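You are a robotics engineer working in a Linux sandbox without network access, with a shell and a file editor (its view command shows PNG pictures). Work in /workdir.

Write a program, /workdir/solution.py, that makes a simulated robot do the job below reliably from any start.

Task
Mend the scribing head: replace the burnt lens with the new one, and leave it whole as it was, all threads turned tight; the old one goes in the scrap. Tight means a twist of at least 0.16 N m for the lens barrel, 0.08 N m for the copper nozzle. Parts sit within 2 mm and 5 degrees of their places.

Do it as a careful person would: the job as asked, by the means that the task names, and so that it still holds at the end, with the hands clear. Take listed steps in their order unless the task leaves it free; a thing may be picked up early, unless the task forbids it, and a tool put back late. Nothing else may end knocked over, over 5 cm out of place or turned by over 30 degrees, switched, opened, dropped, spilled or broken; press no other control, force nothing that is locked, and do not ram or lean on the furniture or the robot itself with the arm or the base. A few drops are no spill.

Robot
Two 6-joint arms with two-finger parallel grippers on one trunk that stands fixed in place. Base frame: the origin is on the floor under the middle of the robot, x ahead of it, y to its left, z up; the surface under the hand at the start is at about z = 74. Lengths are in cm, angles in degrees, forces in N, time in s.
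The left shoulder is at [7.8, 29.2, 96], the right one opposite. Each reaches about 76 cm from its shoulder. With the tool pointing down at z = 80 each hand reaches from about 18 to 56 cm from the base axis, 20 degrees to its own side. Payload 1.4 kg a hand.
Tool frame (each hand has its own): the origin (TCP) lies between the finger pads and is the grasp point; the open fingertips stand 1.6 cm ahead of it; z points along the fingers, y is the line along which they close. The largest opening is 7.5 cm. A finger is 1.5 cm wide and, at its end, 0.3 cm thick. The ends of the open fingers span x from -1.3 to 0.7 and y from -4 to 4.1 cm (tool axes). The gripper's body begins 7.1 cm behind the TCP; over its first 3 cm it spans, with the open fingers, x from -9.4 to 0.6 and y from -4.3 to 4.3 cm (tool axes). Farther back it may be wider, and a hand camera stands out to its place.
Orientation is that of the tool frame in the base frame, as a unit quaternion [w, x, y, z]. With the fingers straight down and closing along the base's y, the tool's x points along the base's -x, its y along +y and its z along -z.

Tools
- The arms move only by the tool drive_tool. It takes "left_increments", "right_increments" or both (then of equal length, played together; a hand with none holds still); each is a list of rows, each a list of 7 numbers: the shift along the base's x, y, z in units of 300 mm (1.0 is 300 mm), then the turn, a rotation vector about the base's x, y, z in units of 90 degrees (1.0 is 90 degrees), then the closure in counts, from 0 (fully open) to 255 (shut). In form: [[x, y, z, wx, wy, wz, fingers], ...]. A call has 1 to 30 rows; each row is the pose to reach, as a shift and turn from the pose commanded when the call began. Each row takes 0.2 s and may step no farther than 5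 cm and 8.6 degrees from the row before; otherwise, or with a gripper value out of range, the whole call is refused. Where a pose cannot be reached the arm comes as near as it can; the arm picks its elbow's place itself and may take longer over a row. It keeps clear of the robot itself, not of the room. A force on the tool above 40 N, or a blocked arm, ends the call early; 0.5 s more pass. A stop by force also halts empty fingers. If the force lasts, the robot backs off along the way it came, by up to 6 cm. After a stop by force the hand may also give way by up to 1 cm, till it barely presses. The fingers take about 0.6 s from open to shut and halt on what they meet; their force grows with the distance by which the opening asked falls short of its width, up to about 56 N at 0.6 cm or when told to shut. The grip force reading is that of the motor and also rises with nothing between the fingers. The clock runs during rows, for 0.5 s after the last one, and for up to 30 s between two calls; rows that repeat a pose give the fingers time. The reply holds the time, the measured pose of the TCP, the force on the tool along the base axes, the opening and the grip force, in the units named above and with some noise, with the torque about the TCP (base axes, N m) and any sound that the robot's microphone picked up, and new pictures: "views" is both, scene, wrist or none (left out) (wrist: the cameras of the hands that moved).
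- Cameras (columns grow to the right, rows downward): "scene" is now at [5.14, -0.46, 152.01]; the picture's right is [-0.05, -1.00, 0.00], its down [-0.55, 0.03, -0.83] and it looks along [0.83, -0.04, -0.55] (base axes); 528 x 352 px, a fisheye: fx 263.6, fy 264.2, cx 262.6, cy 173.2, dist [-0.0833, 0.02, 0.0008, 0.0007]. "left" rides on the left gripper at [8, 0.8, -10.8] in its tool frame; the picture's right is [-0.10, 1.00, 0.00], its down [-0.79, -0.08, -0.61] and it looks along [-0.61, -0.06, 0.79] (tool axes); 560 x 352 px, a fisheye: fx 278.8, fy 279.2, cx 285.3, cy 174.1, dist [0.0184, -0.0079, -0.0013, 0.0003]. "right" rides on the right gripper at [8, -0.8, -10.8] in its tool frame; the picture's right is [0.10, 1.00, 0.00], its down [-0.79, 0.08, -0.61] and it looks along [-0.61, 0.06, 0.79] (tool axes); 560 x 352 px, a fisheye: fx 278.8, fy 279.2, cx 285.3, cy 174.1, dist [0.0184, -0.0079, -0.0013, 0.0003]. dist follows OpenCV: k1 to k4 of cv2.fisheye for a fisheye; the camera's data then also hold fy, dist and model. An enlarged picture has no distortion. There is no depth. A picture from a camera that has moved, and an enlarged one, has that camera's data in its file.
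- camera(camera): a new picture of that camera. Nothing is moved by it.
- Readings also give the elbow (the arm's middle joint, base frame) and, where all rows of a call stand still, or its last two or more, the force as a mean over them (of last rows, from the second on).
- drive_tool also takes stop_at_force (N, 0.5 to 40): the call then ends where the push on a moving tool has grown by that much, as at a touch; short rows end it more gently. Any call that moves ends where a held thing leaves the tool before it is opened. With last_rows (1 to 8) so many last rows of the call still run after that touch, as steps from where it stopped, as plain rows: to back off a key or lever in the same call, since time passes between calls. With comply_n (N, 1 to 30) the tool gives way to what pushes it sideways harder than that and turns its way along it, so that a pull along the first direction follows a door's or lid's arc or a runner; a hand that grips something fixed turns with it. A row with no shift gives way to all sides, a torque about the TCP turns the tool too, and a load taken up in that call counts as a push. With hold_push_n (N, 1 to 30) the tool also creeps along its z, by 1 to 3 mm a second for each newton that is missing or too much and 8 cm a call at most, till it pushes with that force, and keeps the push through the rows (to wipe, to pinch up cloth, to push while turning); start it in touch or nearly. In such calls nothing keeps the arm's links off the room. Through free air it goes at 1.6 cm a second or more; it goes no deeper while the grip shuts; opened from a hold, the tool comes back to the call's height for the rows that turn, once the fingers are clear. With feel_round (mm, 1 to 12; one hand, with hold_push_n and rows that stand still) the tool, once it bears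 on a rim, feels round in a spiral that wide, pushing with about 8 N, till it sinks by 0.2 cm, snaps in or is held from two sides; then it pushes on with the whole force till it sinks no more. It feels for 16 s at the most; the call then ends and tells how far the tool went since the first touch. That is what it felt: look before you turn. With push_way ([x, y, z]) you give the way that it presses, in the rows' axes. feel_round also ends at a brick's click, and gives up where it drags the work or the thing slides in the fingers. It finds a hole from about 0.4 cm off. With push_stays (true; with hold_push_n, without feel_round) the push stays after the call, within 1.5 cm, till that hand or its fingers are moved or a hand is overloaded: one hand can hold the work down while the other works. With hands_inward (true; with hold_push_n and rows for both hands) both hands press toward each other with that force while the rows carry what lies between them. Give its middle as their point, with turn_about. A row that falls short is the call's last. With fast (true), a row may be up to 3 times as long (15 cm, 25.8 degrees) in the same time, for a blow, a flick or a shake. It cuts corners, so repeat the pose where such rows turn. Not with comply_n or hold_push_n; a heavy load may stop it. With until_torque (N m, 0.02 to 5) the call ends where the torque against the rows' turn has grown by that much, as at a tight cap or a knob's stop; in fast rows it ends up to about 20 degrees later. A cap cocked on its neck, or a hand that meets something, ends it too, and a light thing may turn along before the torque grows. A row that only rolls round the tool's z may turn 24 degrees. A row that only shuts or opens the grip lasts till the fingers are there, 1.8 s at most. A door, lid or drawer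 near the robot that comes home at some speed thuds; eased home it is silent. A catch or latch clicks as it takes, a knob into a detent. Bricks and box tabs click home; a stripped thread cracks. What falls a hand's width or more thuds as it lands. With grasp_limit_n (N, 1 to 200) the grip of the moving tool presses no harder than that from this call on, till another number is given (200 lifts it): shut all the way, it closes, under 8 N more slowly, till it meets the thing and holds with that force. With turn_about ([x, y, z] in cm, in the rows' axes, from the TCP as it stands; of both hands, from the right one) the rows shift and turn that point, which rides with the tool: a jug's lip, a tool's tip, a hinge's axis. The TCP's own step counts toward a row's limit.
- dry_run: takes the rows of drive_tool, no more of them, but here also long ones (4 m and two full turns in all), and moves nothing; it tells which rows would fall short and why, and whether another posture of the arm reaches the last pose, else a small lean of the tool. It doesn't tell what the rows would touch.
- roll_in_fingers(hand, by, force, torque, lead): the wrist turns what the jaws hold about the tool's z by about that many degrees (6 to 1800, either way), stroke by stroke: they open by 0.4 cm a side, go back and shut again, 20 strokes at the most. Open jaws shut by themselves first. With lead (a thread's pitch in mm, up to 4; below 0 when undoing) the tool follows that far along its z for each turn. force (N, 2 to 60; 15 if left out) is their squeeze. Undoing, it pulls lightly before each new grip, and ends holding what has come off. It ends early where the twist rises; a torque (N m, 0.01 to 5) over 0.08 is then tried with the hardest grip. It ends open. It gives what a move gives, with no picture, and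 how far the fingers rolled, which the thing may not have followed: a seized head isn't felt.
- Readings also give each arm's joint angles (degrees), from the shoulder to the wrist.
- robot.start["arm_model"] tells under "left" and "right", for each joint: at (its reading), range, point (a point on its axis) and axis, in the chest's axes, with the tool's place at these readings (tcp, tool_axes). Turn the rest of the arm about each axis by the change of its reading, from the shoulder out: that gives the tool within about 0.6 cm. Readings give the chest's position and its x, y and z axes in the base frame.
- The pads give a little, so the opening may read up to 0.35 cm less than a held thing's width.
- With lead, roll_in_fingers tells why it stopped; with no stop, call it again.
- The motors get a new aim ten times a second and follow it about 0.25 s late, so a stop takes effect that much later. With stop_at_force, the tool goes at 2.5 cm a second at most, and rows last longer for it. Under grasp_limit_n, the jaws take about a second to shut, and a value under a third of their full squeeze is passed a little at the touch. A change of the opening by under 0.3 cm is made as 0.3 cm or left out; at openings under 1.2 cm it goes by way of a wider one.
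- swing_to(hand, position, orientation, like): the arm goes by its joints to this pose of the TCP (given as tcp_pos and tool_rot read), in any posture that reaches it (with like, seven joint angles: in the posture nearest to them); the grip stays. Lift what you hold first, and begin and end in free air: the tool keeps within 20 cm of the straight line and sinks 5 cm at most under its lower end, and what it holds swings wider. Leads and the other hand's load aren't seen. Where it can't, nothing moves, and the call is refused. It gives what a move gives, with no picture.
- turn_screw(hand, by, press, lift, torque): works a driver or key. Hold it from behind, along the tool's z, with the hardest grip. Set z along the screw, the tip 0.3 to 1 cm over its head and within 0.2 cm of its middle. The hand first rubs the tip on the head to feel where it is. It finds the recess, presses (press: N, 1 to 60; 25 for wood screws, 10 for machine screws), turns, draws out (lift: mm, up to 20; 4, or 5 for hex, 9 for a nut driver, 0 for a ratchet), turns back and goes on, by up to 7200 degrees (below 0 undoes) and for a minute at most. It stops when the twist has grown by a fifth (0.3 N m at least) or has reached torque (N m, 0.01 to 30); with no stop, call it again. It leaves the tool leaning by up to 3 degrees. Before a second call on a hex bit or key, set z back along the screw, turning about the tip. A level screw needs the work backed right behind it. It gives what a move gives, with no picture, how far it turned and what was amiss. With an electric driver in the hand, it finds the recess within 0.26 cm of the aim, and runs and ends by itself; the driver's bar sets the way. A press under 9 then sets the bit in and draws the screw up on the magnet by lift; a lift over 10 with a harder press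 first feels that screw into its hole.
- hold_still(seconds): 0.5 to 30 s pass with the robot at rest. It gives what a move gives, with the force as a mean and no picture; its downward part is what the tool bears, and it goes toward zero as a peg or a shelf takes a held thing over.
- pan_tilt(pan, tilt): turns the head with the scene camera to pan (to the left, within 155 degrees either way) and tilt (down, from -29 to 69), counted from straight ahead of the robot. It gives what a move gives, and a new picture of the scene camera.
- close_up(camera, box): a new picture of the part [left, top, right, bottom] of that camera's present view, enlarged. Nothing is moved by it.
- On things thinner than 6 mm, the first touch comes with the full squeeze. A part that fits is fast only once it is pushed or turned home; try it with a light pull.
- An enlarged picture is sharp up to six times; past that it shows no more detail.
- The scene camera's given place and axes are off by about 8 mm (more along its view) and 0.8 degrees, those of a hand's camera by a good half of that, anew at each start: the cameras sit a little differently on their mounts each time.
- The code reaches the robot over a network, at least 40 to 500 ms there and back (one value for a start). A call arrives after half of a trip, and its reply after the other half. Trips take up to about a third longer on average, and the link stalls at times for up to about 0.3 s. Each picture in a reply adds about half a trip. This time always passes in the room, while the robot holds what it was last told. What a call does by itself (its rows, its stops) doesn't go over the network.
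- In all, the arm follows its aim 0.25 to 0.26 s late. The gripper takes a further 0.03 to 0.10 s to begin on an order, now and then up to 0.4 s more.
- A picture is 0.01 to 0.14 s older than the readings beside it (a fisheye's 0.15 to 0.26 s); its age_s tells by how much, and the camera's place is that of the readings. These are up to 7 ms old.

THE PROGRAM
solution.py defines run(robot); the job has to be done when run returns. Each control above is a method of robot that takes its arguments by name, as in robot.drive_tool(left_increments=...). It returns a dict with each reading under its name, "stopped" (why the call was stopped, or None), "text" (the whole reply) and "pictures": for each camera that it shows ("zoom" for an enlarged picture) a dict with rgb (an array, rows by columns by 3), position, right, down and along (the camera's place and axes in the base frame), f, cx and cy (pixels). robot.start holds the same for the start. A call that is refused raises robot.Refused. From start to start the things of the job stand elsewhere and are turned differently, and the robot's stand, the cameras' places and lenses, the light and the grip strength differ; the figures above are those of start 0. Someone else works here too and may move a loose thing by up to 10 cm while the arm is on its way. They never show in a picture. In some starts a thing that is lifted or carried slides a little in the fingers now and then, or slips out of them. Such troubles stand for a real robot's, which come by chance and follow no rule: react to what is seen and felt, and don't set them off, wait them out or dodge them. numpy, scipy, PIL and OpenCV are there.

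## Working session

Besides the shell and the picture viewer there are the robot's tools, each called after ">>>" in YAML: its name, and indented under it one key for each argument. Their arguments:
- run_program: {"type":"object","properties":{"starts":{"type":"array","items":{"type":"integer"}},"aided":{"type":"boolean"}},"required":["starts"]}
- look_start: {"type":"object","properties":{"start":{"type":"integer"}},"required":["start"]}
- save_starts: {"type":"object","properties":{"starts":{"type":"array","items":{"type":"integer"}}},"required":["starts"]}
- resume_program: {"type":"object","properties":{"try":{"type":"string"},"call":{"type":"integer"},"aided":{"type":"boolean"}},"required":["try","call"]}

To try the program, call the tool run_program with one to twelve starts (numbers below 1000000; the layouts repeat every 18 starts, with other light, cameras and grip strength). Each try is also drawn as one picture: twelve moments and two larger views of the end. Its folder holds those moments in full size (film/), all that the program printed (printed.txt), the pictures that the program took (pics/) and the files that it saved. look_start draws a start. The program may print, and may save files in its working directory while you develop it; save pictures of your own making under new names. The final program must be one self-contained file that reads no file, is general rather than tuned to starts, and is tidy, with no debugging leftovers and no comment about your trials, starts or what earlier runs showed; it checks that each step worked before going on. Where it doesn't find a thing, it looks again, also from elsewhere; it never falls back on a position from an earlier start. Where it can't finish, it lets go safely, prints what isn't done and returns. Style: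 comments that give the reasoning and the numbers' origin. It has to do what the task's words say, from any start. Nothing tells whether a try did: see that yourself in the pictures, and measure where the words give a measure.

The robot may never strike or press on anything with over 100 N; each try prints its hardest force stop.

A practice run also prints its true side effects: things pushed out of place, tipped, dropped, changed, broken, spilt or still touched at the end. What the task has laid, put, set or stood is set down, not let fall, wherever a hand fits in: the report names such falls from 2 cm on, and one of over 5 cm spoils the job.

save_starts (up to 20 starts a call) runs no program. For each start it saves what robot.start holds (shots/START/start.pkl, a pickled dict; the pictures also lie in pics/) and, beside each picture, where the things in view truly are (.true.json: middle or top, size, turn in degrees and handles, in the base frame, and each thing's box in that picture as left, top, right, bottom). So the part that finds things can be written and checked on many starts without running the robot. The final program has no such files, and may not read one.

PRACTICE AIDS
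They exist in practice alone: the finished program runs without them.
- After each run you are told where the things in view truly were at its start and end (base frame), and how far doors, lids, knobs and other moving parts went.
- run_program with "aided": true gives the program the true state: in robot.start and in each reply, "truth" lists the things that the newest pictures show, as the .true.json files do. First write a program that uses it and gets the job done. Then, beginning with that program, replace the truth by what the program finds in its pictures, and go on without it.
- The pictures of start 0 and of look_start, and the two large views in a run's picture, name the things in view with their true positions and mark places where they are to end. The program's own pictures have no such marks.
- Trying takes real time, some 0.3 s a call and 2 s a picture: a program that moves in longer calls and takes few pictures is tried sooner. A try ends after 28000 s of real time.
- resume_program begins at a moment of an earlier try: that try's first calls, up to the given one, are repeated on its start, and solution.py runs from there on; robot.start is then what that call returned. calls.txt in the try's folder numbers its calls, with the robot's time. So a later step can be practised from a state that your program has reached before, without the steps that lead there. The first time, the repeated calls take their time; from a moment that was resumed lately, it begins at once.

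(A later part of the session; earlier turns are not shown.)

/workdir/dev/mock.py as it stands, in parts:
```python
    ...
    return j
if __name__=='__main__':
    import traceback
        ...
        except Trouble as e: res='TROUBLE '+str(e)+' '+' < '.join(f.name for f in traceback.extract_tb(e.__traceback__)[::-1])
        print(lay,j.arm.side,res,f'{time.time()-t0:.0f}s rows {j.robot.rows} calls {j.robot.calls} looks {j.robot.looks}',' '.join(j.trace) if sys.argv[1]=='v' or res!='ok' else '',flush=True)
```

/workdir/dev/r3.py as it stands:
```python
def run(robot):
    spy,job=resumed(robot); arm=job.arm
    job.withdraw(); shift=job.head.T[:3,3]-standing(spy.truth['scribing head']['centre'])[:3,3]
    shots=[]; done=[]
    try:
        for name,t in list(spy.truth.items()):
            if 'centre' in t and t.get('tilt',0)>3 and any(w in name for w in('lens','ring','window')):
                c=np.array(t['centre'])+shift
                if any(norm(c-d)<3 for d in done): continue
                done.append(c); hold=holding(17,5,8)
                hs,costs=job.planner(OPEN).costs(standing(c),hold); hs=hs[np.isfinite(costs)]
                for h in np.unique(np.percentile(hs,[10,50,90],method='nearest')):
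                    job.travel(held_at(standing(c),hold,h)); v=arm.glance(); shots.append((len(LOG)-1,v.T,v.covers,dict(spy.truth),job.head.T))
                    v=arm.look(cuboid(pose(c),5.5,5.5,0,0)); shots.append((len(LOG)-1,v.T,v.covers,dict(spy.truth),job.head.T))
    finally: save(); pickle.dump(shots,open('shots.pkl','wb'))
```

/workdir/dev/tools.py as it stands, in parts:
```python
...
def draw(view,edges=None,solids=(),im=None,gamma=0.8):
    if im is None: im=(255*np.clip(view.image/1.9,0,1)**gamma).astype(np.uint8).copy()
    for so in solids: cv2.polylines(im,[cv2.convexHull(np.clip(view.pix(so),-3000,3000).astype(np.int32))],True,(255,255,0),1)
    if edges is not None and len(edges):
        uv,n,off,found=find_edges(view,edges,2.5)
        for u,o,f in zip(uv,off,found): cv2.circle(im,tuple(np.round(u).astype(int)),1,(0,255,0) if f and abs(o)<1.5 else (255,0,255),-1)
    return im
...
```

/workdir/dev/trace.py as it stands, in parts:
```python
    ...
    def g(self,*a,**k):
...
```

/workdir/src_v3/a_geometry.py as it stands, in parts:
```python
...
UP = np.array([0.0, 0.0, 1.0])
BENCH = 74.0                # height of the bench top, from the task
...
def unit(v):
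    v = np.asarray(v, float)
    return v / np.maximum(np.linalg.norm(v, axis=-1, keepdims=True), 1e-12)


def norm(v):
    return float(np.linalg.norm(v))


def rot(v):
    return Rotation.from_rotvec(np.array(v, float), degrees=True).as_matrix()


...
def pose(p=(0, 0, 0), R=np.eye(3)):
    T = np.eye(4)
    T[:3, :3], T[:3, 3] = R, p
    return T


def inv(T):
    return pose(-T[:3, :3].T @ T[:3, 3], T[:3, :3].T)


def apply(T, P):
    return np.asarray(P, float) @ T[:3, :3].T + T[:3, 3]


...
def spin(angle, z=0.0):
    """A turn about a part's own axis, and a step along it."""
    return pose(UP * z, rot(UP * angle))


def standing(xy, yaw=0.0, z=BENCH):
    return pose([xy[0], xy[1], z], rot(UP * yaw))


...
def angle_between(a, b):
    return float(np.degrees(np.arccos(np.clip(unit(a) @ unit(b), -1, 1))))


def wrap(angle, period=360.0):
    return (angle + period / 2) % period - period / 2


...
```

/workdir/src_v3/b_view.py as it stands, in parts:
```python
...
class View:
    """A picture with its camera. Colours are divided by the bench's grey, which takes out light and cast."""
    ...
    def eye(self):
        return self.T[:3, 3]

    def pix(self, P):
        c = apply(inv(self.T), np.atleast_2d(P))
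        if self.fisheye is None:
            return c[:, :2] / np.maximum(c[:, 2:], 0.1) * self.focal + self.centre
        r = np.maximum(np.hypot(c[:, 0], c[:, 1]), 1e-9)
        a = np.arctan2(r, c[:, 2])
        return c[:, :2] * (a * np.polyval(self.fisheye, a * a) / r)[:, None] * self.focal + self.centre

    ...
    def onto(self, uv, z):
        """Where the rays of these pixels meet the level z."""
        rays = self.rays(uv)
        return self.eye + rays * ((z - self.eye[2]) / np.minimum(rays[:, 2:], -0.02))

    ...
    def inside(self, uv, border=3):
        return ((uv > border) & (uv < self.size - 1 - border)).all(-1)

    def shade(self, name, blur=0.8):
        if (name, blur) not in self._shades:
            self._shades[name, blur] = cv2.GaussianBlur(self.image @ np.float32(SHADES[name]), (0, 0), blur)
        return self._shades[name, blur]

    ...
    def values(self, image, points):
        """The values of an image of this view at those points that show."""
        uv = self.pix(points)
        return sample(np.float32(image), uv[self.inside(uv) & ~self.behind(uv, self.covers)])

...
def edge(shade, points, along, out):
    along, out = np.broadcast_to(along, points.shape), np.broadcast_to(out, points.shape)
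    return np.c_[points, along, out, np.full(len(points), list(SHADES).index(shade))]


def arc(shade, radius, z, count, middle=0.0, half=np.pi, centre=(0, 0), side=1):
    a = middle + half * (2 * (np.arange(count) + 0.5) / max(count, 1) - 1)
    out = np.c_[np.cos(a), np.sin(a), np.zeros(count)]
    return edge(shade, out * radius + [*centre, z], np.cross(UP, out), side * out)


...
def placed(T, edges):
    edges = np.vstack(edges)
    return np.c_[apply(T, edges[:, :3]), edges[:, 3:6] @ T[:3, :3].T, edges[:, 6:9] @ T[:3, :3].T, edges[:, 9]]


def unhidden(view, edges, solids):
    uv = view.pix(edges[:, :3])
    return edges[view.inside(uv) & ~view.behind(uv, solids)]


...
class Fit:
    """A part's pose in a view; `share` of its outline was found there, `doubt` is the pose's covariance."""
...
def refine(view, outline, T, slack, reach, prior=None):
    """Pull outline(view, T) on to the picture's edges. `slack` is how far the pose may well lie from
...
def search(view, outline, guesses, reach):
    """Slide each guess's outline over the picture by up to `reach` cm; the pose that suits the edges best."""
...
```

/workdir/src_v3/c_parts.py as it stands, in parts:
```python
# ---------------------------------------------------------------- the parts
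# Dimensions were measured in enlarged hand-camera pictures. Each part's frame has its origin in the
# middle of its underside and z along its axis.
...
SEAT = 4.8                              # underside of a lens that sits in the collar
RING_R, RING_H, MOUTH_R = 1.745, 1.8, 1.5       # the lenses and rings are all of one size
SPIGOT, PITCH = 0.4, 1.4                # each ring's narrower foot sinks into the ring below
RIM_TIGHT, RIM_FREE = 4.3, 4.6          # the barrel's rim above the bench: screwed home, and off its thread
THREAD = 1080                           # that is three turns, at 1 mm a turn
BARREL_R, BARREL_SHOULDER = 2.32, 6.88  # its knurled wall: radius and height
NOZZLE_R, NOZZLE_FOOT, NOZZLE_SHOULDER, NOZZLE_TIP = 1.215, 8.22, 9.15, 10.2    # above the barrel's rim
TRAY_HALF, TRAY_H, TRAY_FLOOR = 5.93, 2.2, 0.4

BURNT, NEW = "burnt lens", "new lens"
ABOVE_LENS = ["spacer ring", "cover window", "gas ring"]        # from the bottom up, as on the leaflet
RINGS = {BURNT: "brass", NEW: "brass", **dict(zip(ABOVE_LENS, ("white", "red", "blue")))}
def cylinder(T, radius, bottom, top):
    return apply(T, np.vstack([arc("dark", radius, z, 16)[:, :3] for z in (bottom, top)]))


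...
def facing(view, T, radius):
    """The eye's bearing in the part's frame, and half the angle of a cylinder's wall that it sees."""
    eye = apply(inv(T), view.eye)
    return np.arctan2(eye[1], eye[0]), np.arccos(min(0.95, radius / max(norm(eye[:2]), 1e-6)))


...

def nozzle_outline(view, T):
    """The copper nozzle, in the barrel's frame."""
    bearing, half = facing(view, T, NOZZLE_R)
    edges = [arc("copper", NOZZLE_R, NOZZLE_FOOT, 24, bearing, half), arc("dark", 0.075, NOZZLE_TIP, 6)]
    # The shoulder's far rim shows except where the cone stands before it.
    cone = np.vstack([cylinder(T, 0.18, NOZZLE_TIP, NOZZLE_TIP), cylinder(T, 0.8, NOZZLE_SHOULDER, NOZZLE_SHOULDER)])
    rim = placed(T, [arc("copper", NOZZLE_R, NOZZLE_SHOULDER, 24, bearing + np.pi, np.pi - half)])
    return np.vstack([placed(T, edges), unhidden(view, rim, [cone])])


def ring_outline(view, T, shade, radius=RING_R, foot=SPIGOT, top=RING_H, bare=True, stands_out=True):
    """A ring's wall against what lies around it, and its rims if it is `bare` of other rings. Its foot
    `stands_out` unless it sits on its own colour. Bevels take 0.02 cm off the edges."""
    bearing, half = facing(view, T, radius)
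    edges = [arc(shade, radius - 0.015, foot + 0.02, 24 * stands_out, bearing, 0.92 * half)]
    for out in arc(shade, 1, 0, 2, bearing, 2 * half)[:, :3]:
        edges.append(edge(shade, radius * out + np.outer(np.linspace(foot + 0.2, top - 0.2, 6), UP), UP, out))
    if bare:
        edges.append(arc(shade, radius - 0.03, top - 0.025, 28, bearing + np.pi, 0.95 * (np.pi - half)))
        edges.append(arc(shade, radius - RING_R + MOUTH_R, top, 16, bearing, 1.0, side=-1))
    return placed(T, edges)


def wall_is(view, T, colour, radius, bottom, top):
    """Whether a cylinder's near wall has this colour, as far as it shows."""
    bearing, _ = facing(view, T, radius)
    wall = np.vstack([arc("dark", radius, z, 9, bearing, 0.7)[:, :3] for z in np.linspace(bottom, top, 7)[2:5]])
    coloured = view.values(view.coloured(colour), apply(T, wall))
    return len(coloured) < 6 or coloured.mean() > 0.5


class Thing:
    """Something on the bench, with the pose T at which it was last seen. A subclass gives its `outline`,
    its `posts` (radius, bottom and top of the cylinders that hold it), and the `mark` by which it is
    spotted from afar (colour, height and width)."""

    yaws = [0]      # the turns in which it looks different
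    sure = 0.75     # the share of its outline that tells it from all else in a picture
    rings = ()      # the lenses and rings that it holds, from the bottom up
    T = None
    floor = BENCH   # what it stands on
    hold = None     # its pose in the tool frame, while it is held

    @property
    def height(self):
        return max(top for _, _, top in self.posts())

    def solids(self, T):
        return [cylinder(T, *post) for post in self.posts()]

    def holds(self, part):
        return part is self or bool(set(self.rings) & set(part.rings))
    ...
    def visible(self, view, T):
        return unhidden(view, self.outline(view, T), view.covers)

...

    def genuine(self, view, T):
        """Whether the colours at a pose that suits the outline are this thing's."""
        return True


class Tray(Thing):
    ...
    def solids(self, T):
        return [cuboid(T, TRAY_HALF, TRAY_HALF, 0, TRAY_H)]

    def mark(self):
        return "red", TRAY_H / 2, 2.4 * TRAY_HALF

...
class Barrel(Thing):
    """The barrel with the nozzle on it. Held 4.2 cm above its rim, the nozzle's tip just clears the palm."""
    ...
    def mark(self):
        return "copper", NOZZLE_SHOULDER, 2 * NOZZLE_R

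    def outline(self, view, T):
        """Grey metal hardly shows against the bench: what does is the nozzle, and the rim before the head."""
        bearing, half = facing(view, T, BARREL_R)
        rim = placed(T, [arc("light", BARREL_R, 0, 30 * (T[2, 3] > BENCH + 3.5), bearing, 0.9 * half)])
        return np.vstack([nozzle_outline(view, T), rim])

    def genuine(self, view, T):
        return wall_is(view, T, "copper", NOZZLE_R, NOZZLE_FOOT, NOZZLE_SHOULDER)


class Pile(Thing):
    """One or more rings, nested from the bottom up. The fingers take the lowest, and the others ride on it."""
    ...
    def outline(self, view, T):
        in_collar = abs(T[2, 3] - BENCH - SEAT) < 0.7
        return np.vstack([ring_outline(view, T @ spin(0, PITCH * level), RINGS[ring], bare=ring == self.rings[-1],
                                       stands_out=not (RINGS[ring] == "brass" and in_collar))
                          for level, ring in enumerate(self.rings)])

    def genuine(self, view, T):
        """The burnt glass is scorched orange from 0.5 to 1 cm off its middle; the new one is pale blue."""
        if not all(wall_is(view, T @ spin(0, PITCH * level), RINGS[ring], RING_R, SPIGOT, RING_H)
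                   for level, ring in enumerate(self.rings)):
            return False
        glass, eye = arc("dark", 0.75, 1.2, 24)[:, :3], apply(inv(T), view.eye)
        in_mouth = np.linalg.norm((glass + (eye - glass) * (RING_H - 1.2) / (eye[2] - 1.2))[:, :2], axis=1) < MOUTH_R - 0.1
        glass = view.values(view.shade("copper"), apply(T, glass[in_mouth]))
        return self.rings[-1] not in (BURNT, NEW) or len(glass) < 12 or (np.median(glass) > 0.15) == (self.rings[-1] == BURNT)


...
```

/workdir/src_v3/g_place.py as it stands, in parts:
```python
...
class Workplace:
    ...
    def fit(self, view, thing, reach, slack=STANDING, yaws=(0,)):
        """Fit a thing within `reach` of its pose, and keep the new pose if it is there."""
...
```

View /workdir/pics/m.png

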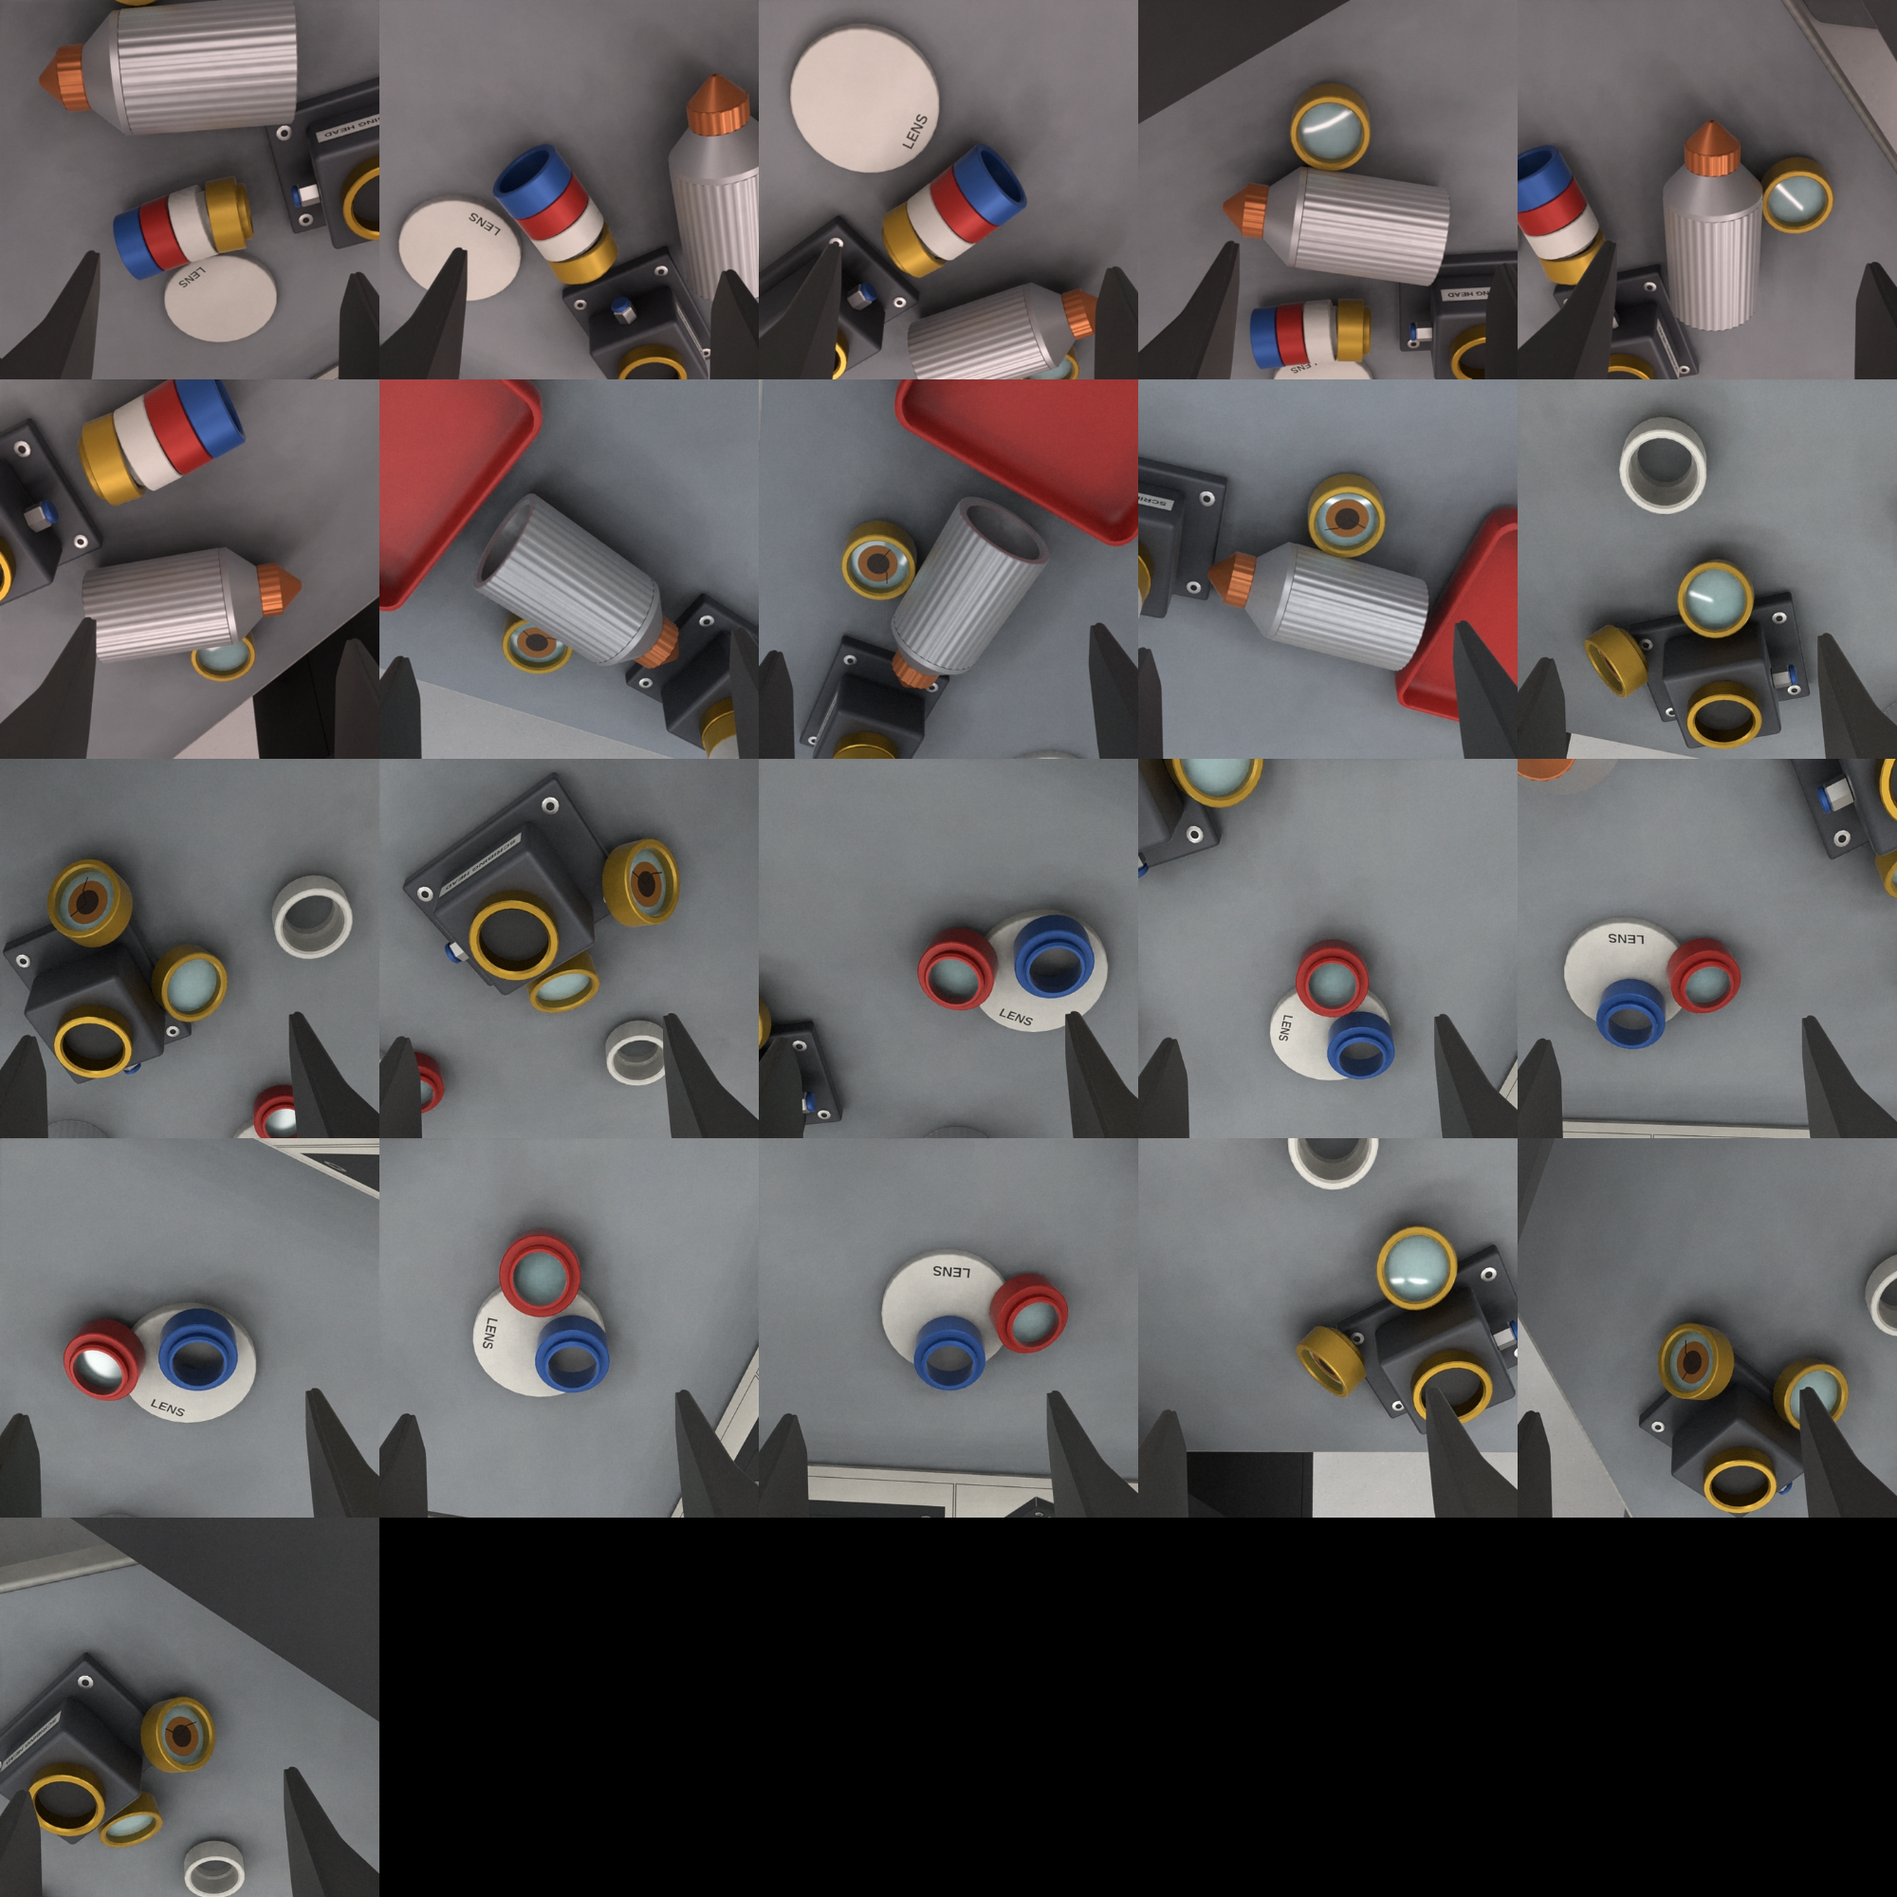

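```bash
cd /workdir; python3 - <<'E'
s=open('src/c_parts.py').read()
def rep(a,b):
    global s
    assert s.count(a)==1,(s.count(a),a)
    s=s.replace(a,b)
rep("""RING_R, RING_H, MOUTH_R = 1.745, 1.8, 1.5       # the lenses and rings are all of one size
SPIGOT, PITCH = 0.4, 1.4                # each ring's narrower foot sinks into the ring below
""","""RING_R, RING_H, MOUTH_R = 1.745, 1.8, 1.5       # the lenses and rings are all of one size
SPIGOT, PITCH = 0.4, 1.4                # each ring's narrower foot sinks into the ring below
SPIGOT_R, BORE_R = 1.43, 1.2
""")
rep("""    return np.arctan2(eye[1], eye[0]), np.arccos(min(0.95, radius / max(norm(eye[:2]), 1e-6)))
""","""    return np.arctan2(eye[1], eye[0]), np.arccos(np.clip(radius / max(norm(eye[:2]), 1e-6), -0.95, 0.95))


def beyond(view, T, z, up):
    \"\"\"Whether the eye is above (`up` is 1) or below (-1) this height in a part's frame.\"\"\"
    return up * (apply(inv(T), view.eye)[2] - z) > 0


def rim_outline(view, T, shade, radius, z, up, count, free=True):
    \"\"\"What shows of a cylinder's upper or lower rim: the far side of a `free` end that faces the eye, else the near.\"\"\"
    bearing, half = facing(view, T, radius)
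    if free and beyond(view, T, z, up):
        bearing, half = bearing + np.pi, np.pi - half
    edges = arc(shade, radius, z, count, bearing, 0.93 * half)
    edges[:, 8] = up
    return placed(T, [edges])


def flank_outline(view, T, shade, radii, heights, count=6):
    \"\"\"The two straight sides of a cylinder or cone that has these radii at these two heights.\"\"\"
    radius = np.polyval(np.polyfit(heights, radii, 1), apply(inv(T), view.eye)[2])
    bearing, half = facing(view, T, radius)
    edges = []
    for out in arc(shade, 1, 0, 2, bearing, 2 * half)[:, :3]:
        start, end = np.outer(radii, out) + np.outer(heights, UP)
        edges.append(edge(shade, np.linspace(start, end, count + 2)[1:-1], unit(end - start), out))
    return placed(T, edges)
""")
a=s.index('def nozzle_outline'); b=s.index('def wall_is')
s=s[:a]+'''def nozzle_outline(view, T):
    """The copper nozzle, in the barrel's frame: its knurled wall, and the cone where that stands out from it."""
    wall = np.vstack([rim_outline(view, T, "copper", NOZZLE_R, NOZZLE_FOOT, -1, 24, free=False),
                      rim_outline(view, T, "copper", NOZZLE_R, NOZZLE_SHOULDER, 1, 24),
                      flank_outline(view, T, "copper", [NOZZLE_R] * 2, [NOZZLE_FOOT, NOZZLE_SHOULDER], 3)])
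    tip = flank_outline(view, T, "copper", CONE_R, [NOZZLE_SHOULDER, NOZZLE_TIP])
    cone = np.vstack([cylinder(T, radius, z, z) for radius, z in zip(CONE_R, (NOZZLE_SHOULDER, NOZZLE_TIP))])
    edges = [unhidden(view, wall, [cone]), unhidden(view, tip, [cylinder(T, NOZZLE_R, NOZZLE_FOOT, NOZZLE_SHOULDER)])]
    if beyond(view, T, NOZZLE_TIP + 5, 1):
        edges.append(placed(T, [arc("dark", 0.075, NOZZLE_TIP, 6)]))
    return np.vstack(edges)


def ring_outline(view, T, shade, radius=RING_R, foot=SPIGOT, top=RING_H, bare=True, stands_out=True):
    """A ring's wall against what lies around it, and its rims if it is `bare` of other rings. Its foot
    `stands_out` unless it sits on its own colour. Bevels take 0.02 cm off the edges."""
    edges = [rim_outline(view, T, shade, radius - 0.015, foot + 0.02, -1, 24 * stands_out, free=False),
             flank_outline(view, T, shade, [radius] * 2, [foot, top])]
    if bare:
        edges.append(rim_outline(view, T, shade, radius - 0.03, top - 0.025, 1, 28))
    if bare and beyond(view, T, top + 3, 1):
        edges.append(placed(T, [arc(shade, radius - RING_R + MOUTH_R, top, 16, facing(view, T, radius)[0], 1.0, side=-1)]))
    return np.vstack(edges)


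def underside_outline(view, T, shade):
    """The lower end of a ring that does not stand on it. Only this tells its top from its bottom."""
    spigot = np.vstack([rim_outline(view, T, shade, SPIGOT_R, 0, -1, 28), flank_outline(view, T, shade, [SPIGOT_R] * 2, [0, SPIGOT], 2)])
    edges = [unhidden(view, spigot, [cylinder(T, RING_R, SPIGOT, RING_H)]),
             unhidden(view, rim_outline(view, T, shade, RING_R - 0.02, SPIGOT + 0.02, -1, 24), [cylinder(T, SPIGOT_R, 0, SPIGOT)])]
    if beyond(view, T, -3, -1):
        edges.append(placed(T, [arc(shade, BORE_R, 0, 28, facing(view, T, BORE_R)[0], 1.6, side=-1)]))
    return np.vstack(edges)


'''+s[b:]
rep("""TRAY_HALF, TRAY_H""","""CONE_R = (1.05, 0.18)                   # the nozzle's radius at its shoulder and its tip
TRAY_HALF, TRAY_H""")
rep("""    hold = None     # its pose in the tool frame, while it is held
""","""    hold = None     # its pose in the tool frame, while it is held
    toppled = False     # whether it has fallen and is yet to be stood on the bench
""")
rep("""        bearing, half = facing(view, T, BARREL_R)
        rim = placed(T, [arc("light", BARREL_R, 0, 30 * (T[2, 3] > BENCH + 3.5), bearing, 0.9 * half)])
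        return np.vstack([nozzle_outline(view, T), rim])
""","""        if self.toppled:
            body = [cylinder(T, BARREL_R, 0, BARREL_SHOULDER)] * int(beyond(view, T, NOZZLE_FOOT, -1))
            wall = flank_outline(view, T, "light", [BARREL_R] * 2, [0, BARREL_SHOULDER], 8)
            return np.vstack([unhidden(view, nozzle_outline(view, T), body), wall])
        rim = rim_outline(view, T, "light", BARREL_R, 0, -1, 30 * (T[2, 3] > BENCH + 3.5), free=False)
        return np.vstack([nozzle_outline(view, T), rim])
""")
rep("""        in_collar = abs(T[2, 3] - BENCH - SEAT) < 0.7
        return np.vstack([ring_outline(view, T @ spin(0, PITCH * level), RINGS[ring], bare=ring == self.rings[-1],
                                       stands_out=not (RINGS[ring] == "brass" and in_collar))
                          for level, ring in enumerate(self.rings)])
""","""        in_collar = abs(T[2, 3] - BENCH - SEAT) < 0.7 and RINGS[self.rings[0]] == "brass"
        edges = [ring_outline(view, T @ spin(0, PITCH * level), RINGS[ring], bare=ring == self.rings[-1],
                              stands_out=level > 0 or not (in_collar or self.toppled))
                 for level, ring in enumerate(self.rings)]
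        return np.vstack(edges + [underside_outline(view, T, RINGS[self.rings[0]])] if self.toppled else edges)
""")
rep("""        glass = view.values(view.shade("copper"), apply(T, glass[in_mouth]))
""","""        glass = view.values(view.shade("copper"), apply(T, glass[in_mouth & (eye[2] > RING_H)]))
""")
s+='''
# Ways in which a fallen part may lie, some 30 degrees apart.
ATTITUDES = [rot(UP * yaw) @ rot([0, tilt, 0]) for tilt, count in zip(range(0, 181, 30), (1, 6, 10, 14, 10, 6, 1))
             for yaw in np.arange(count) * 360 / count]


def make_out(view, thing, mark):
    """Fits of a part in any attitude, resting on the bench with its mark on the line of sight to this point."""
    fits = []
    for R in ATTITUDES:
        centre = R[:, 2] * (thing.mark()[1] - 0.3)
        height = centre[2] - np.vstack(thing.solids(pose(R=R)))[:, 2].min()
        guess = search(view, thing.visible, [pose(view.onto(view.pix(mark), BENCH + height)[0] - centre, R)], 1.0)
        if thing.genuine(view, guess):
            fits.append(refine(view, thing.visible, guess, [2, 2, 2, 20, 20, 20], 0.45))
    return fits
'''
open('src/c_parts.py','w').write(s)
E
cat > dev/tum.py <<'E'
# offline test of the perception of toppled things
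from tools import *
import time
TN={'lens':NEW,'burnt lens':BURNT,'spacer ring':'spacer ring','cover window':'cover window','gas ring':'gas ring','lens barrel':'barrel'}
def sessions(names):
    for d in names:
        L=pickle.load(open(f'/workdir/runs/{d}/log.pkl','rb')); S=pickle.load(open(f'/workdir/runs/{d}/shots.pkl','rb'))
        for i,T,covers,truth,H in S[1::2]:
            v=View(list(L[i][2]['pictures'].values())[0]); v.T=T; v.covers=covers
            yield d,i,v,truth,H[:3,3]-standing(truth['scribing head']['centre'])[:3,3]
def crop(v,thing,fit,text):
    im=draw(v,thing.visible(v,fit.T)); uv=v.pix(np.vstack(thing.solids(fit.T))); c=(uv.min(0)+uv.max(0))/2; h=np.ptp(uv,axis=0).max()/2+10
    im=cv2.getRectSubPix(im,(int(2*h),int(2*h)),tuple(map(float,c))); im=cv2.resize(im,(240,240)); cv2.putText(im,text,(2,12),0,0.42,(255,255,0),1); return im
def sheet(ims,n=7):
    while len(ims)%n: ims.append(ims[0]*0)
    cv2.imwrite('/workdir/pics/m.png',np.vstack([np.hstack(ims[i:i+n]) for i in range(0,len(ims),n)])[...,::-1])
if __name__=='__main__':
    ims=[]
    for d,i,v,truth,shift in sessions(sys.argv[2:]):
        for n,t in truth.items():
            if n not in TN or not any(w in n for w in sys.argv[1].split(',')) or t['centre'][2]>77: continue
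            thing=Barrel() if n=='lens barrel' else Pile([TN[n]]); thing.toppled=True
            c=np.array(t['centre'])+shift; mark=np.array(truth['copper nozzle']['centre'])+shift if n=='lens barrel' else c
            if not v.inside(v.pix(mark),50).all(): continue
            t0=time.time(); fits=sorted([f for f in make_out(v,thing,mark) if thing.genuine(v,f.T)],key=lambda f:-f.share)
            if not fits: print(d,i,n,'none'); continue
            f=fits[0]; other=next((g for g in fits if angle_between(g.T[:3,2],f.T[:3,2])>25),Fit(f.T,0))
            mid=apply(f.T,UP*(4.4 if n=='lens barrel' else 0.9)); tilt=angle_between(f.T[:3,2],UP); az=np.degrees(np.arctan2(f.T[1,2],f.T[0,2]))
            ok=abs(tilt-t['tilt'])<10 and norm(mid-c)<0.8
            print(d[:3],i,f'{n[:8]:8s}',' ok' if ok else 'BAD',f'{f.share:.2f} n{len(thing.visible(v,f.T))} next {other.share:.2f}@{angle_between(other.T[:3,2],f.T[:3,2]):.0f} tilt {tilt:.0f}/{t["tilt"]} az {wrap(az-t["yaw"]-90,180):.0f}',(mid-c).round(1),f'{time.time()-t0:.0f}s')
            ims.append(crop(v,thing,f,f'{d[1:3]}.{i} {f.share:.2f} t{tilt:.0f}/{t["tilt"]}'))
    sheet(ims)
E
cd dev; OMP_NUM_THREADS=1 python3 tum.py barrel 025_start82 026_start96
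```

```text
Traceback (most recent call last):
  File "<stdin>", line 78, in <module>
  File "<stdin>", line 4, in rep
AssertionError: (3, 'TRAY_HALF, TRAY_H')
Traceback (most recent call last):
  File "/workdir/dev/tum.py", line 25, in <module>
    t0=time.time(); fits=sorted([f for f in make_out(v,thing,mark) if thing.genuine(v,f.T)],key=lambda f:-f.share)
                                            ^^^^^^^^
NameError: name 'make_out' is not defined
```

View /workdir/pics/m.png

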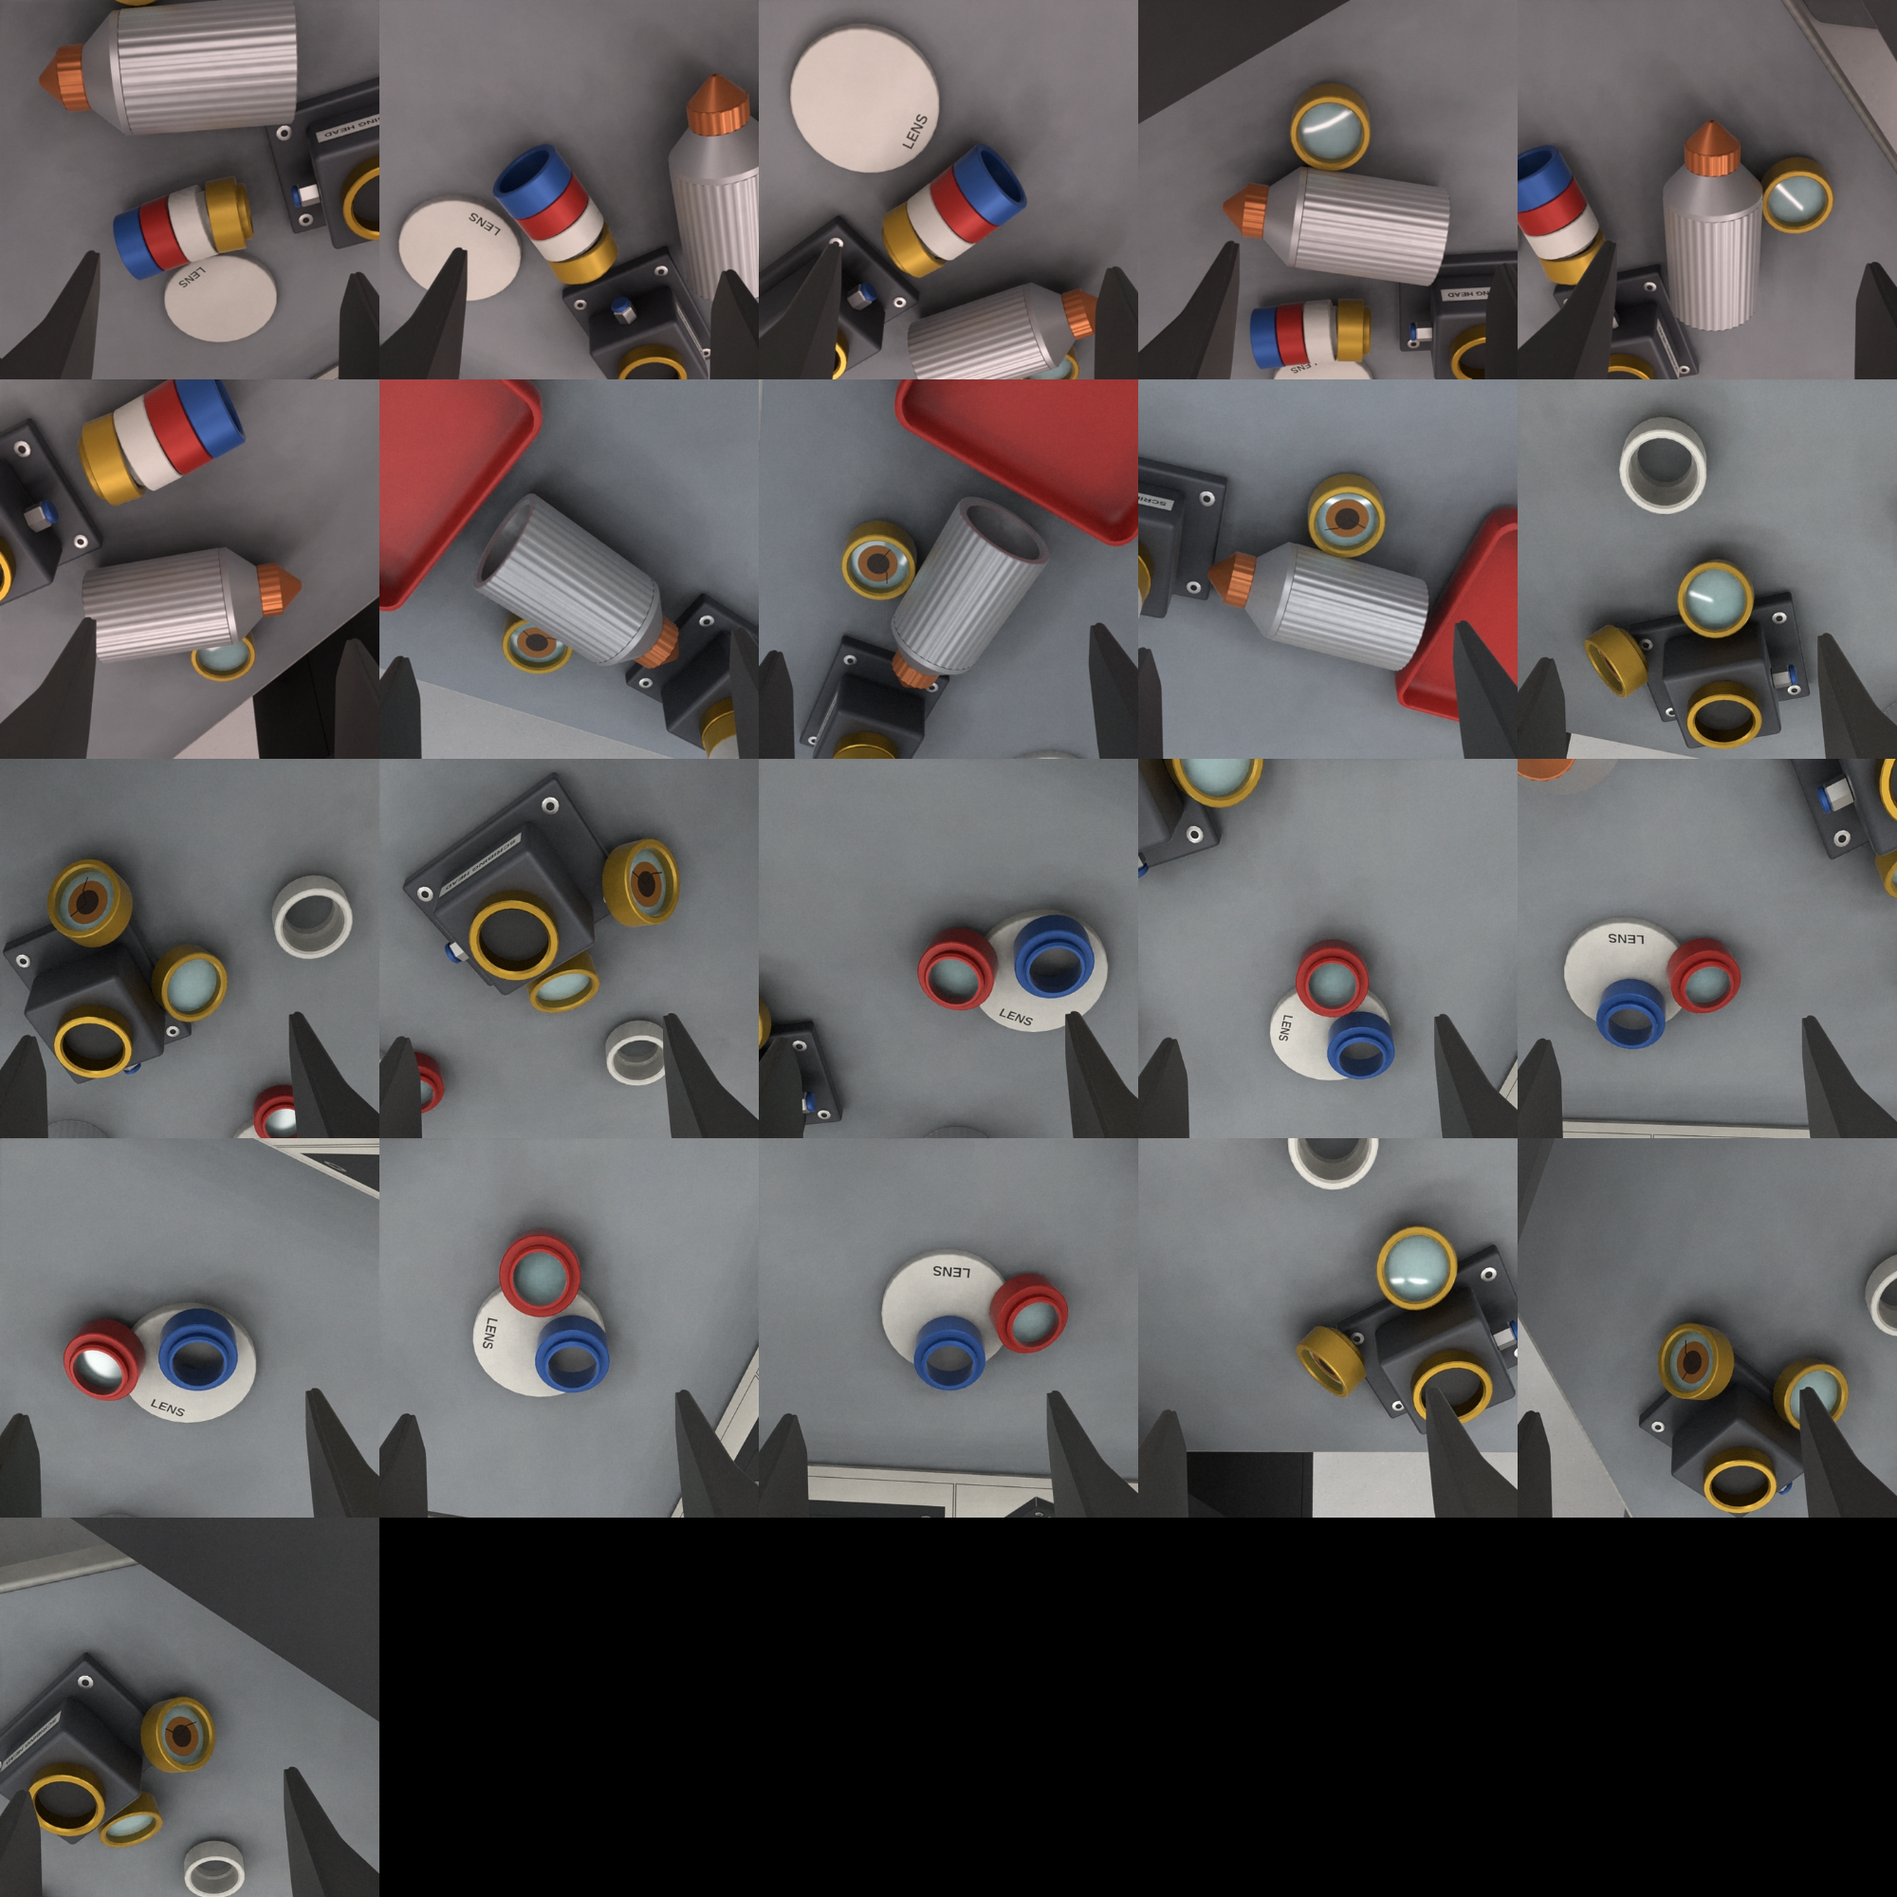

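```bash
cd /workdir; cat > dev/ed.py <<'E'
class Ed:
    def __init__(s,name): s.f='/workdir/src/'+name; s.s=open(s.f).read()
    def rep(s,a,b):
        if s.s.count(a)!=1: print('NOT APPLIED',s.s.count(a),a[:70]); return
        s.s=s.s.replace(a,b); s.save()
    def between(s,a,b,new):
        i=s.s.index(a); j=s.s.index(b,i) if b else len(s.s); s.s=s.s[:i]+new+s.s[j:]; s.save()
    def save(s): open(s.f,'w').write(s.s)
E
cd dev; python3 - <<'E'
from ed import Ed
e=Ed('c_parts.py'); rep=e.rep
rep("""into the ring below
""","""into the ring below
SPIGOT_R, BORE_R = 1.43, 1.2
""")
rep("""np.arccos(min(0.95, radius / max(norm(eye[:2]), 1e-6)))
""","""np.arccos(np.clip(radius / max(norm(eye[:2]), 1e-6), -0.95, 0.95))


def beyond(view, T, z, up):
    \"\"\"Whether the eye is above (`up` is 1) or below (-1) this height in a part's frame.\"\"\"
    return up * (apply(inv(T), view.eye)[2] - z) > 0


def rim_outline(view, T, shade, radius, z, up, count, free=True):
    \"\"\"What shows of a cylinder's upper or lower rim: the far side of a `free` end that faces the eye, else the near.\"\"\"
    bearing, half = facing(view, T, radius)
    if free and beyond(view, T, z, up):
        bearing, half = bearing + np.pi, np.pi - half
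    edges = arc(shade, radius, z, count, bearing, 0.93 * half)
    edges[:, 8] = up
    return placed(T, [edges])


def flank_outline(view, T, shade, radii, heights, count=6):
    \"\"\"The two straight sides of a cylinder or cone that has these radii at these two heights.\"\"\"
    radius = np.polyval(np.polyfit(heights, radii, 1), apply(inv(T), view.eye)[2])
    bearing, half = facing(view, T, radius)
    edges = []
    for out in arc(shade, 1, 0, 2, bearing, 2 * half)[:, :3]:
        start, end = np.outer(radii, out) + np.outer(heights, UP)
        edges.append(edge(shade, np.linspace(start, end, count + 2)[1:-1], unit(end - start), out))
    return placed(T, edges)
""")
e.between('def nozzle_outline','def wall_is','''def nozzle_outline(view, T):
    """The copper nozzle, in the barrel's frame: its knurled wall, and the cone where that stands out from it."""
    wall = np.vstack([rim_outline(view, T, "copper", NOZZLE_R, NOZZLE_FOOT, -1, 24, free=False),
                      rim_outline(view, T, "copper", NOZZLE_R, NOZZLE_SHOULDER, 1, 24),
                      flank_outline(view, T, "copper", [NOZZLE_R] * 2, [NOZZLE_FOOT, NOZZLE_SHOULDER], 3)])
    tip = flank_outline(view, T, "copper", CONE_R, [NOZZLE_SHOULDER, NOZZLE_TIP])
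    cone = np.vstack([cylinder(T, radius, z, z) for radius, z in zip(CONE_R, (NOZZLE_SHOULDER, NOZZLE_TIP))])
    edges = [unhidden(view, wall, [cone]), unhidden(view, tip, [cylinder(T, NOZZLE_R, NOZZLE_FOOT, NOZZLE_SHOULDER)])]
    if beyond(view, T, NOZZLE_TIP + 5, 1):
        edges.append(placed(T, [arc("dark", 0.075, NOZZLE_TIP, 6)]))
    return np.vstack(edges)


def ring_outline(view, T, shade, radius=RING_R, foot=SPIGOT, top=RING_H, bare=True, stands_out=True):
    """A ring's wall against what lies around it, and its rims if it is `bare` of other rings. Its foot
    `stands_out` unless it sits on its own colour. Bevels take 0.02 cm off the edges."""
    edges = [rim_outline(view, T, shade, radius - 0.015, foot + 0.02, -1, 24 * stands_out, free=False),
             flank_outline(view, T, shade, [radius] * 2, [foot, top])]
    if bare:
        edges.append(rim_outline(view, T, shade, radius - 0.03, top - 0.025, 1, 28))
    if bare and beyond(view, T, top + 3, 1):
        edges.append(placed(T, [arc(shade, radius - RING_R + MOUTH_R, top, 16, facing(view, T, radius)[0], 1.0, side=-1)]))
    return np.vstack(edges)


def underside_outline(view, T, shade):
    """The lower end of a ring that does not stand on it. Only this tells its top from its bottom."""
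    spigot = np.vstack([rim_outline(view, T, shade, SPIGOT_R, 0, -1, 28), flank_outline(view, T, shade, [SPIGOT_R] * 2, [0, SPIGOT], 2)])
    edges = [unhidden(view, spigot, [cylinder(T, RING_R, SPIGOT, RING_H)]),
             unhidden(view, rim_outline(view, T, shade, RING_R - 0.02, SPIGOT + 0.02, -1, 24), [cylinder(T, SPIGOT_R, 0, SPIGOT)] * int(beyond(view, T, SPIGOT, -1)))]
    if beyond(view, T, -3, -1):
        edges.append(placed(T, [arc(shade, BORE_R, 0, 28, facing(view, T, BORE_R)[0], 1.6, side=-1)]))
    return np.vstack(edges)


''')
rep("""
TRAY_HALF, TRAY_H""","""
CONE_R = (1.05, 0.18)                   # the nozzle's radius at its shoulder and its tip
TRAY_HALF, TRAY_H""")
rep("""while it is held
""","""while it is held
    toppled = False     # whether it has fallen and is yet to be stood on the bench
""")
e.between("        bearing, half = facing(view, T, BARREL_R)","        return np.vstack([nozzle_outline(view, T), rim])","""        if self.toppled:
            body = [cylinder(T, BARREL_R, 0, BARREL_SHOULDER)] * int(beyond(view, T, NOZZLE_FOOT, -1))
            wall = flank_outline(view, T, "light", [BARREL_R] * 2, [0, BARREL_SHOULDER], 8)
            return np.vstack([unhidden(view, nozzle_outline(view, T), body), wall])
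        rim = rim_outline(view, T, "light", BARREL_R, 0, -1, 30 * (T[2, 3] > BENCH + 3.5), free=False)
""")
e.between("        in_collar =","\n    def genuine","""        in_collar = abs(T[2, 3] - BENCH - SEAT) < 0.7 and RINGS[self.rings[0]] == "brass"
        edges = [ring_outline(view, T @ spin(0, PITCH * level), RINGS[ring], bare=ring == self.rings[-1],
                              stands_out=level > 0 or not (in_collar or self.toppled))
                 for level, ring in enumerate(self.rings)]
        return np.vstack(edges + [underside_outline(view, T, RINGS[self.rings[0]])] if self.toppled else edges)
""")
rep("glass[in_mouth]))","glass[in_mouth & (eye[2] > RING_H)]))")
e.s+='''
# Ways in which a fallen part may lie, some 30 degrees apart.
ATTITUDES = [rot(UP * yaw) @ rot([0, tilt, 0]) for tilt, count in zip(range(0, 181, 30), (1, 6, 10, 14, 10, 6, 1))
             for yaw in np.arange(count) * 360 / count]


def make_out(view, thing, mark):
    """Fits of a part in any attitude, resting on the bench with its mark on the line of sight to this point."""
    fits = []
    for R in ATTITUDES:
        centre = R[:, 2] * (thing.mark()[1] - 0.3)
        height = centre[2] - np.vstack(thing.solids(pose(R=R)))[:, 2].min()
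        guess = search(view, thing.visible, [pose(view.onto(view.pix(mark), BENCH + height)[0] - centre, R)], 1.0)
        if thing.genuine(view, guess):
            fits.append(refine(view, thing.visible, guess, [2, 2, 2, 20, 20, 20], 0.45))
    return fits
'''; e.save()
E
export OMP_NUM_THREADS=1; python3 tum.py barrel 025_start82 026_start96
```

```text
025 20 lens bar BAD 0.92 n59 next 0.62@180 tilt 89/90 az -1 [0.1 0.7 0.4] 4s
025 23 lens bar  ok 0.95 n62 next 0.64@158 tilt 89/90 az -1 [0.1 0.1 0.1] 3s
025 26 lens bar  ok 0.96 n45 next 0.78@96 tilt 88/90 az 0 [ 0.5 -0.2  0.1] 3s
025 29 lens bar BAD 0.95 n62 next 0.62@132 tilt 90/90 az -1 [-0.   0.7  0.4] 4s
025 32 lens bar  ok 0.97 n68 next 0.52@176 tilt 90/90 az -1 [0.1 0.1 0.3] 4s
025 35 lens bar  ok 0.83 n60 next 0.57@180 tilt 88/90 az -0 [ 0.1  0.3 -0.7] 3s
026 20 lens bar BAD 0.74 n38 next 0.52@164 tilt 108/90 az -8 [ 0.7 -0.   0.5] 3s
026 23 lens bar  ok 0.82 n44 next 0.55@174 tilt 90/90 az -1 [-0.3  0.2  0.3] 3s
026 26 lens bar  ok 0.63 n60 next 0.61@43 tilt 84/90 az 0 [ 0.  -0.3 -0.5] 4s
```

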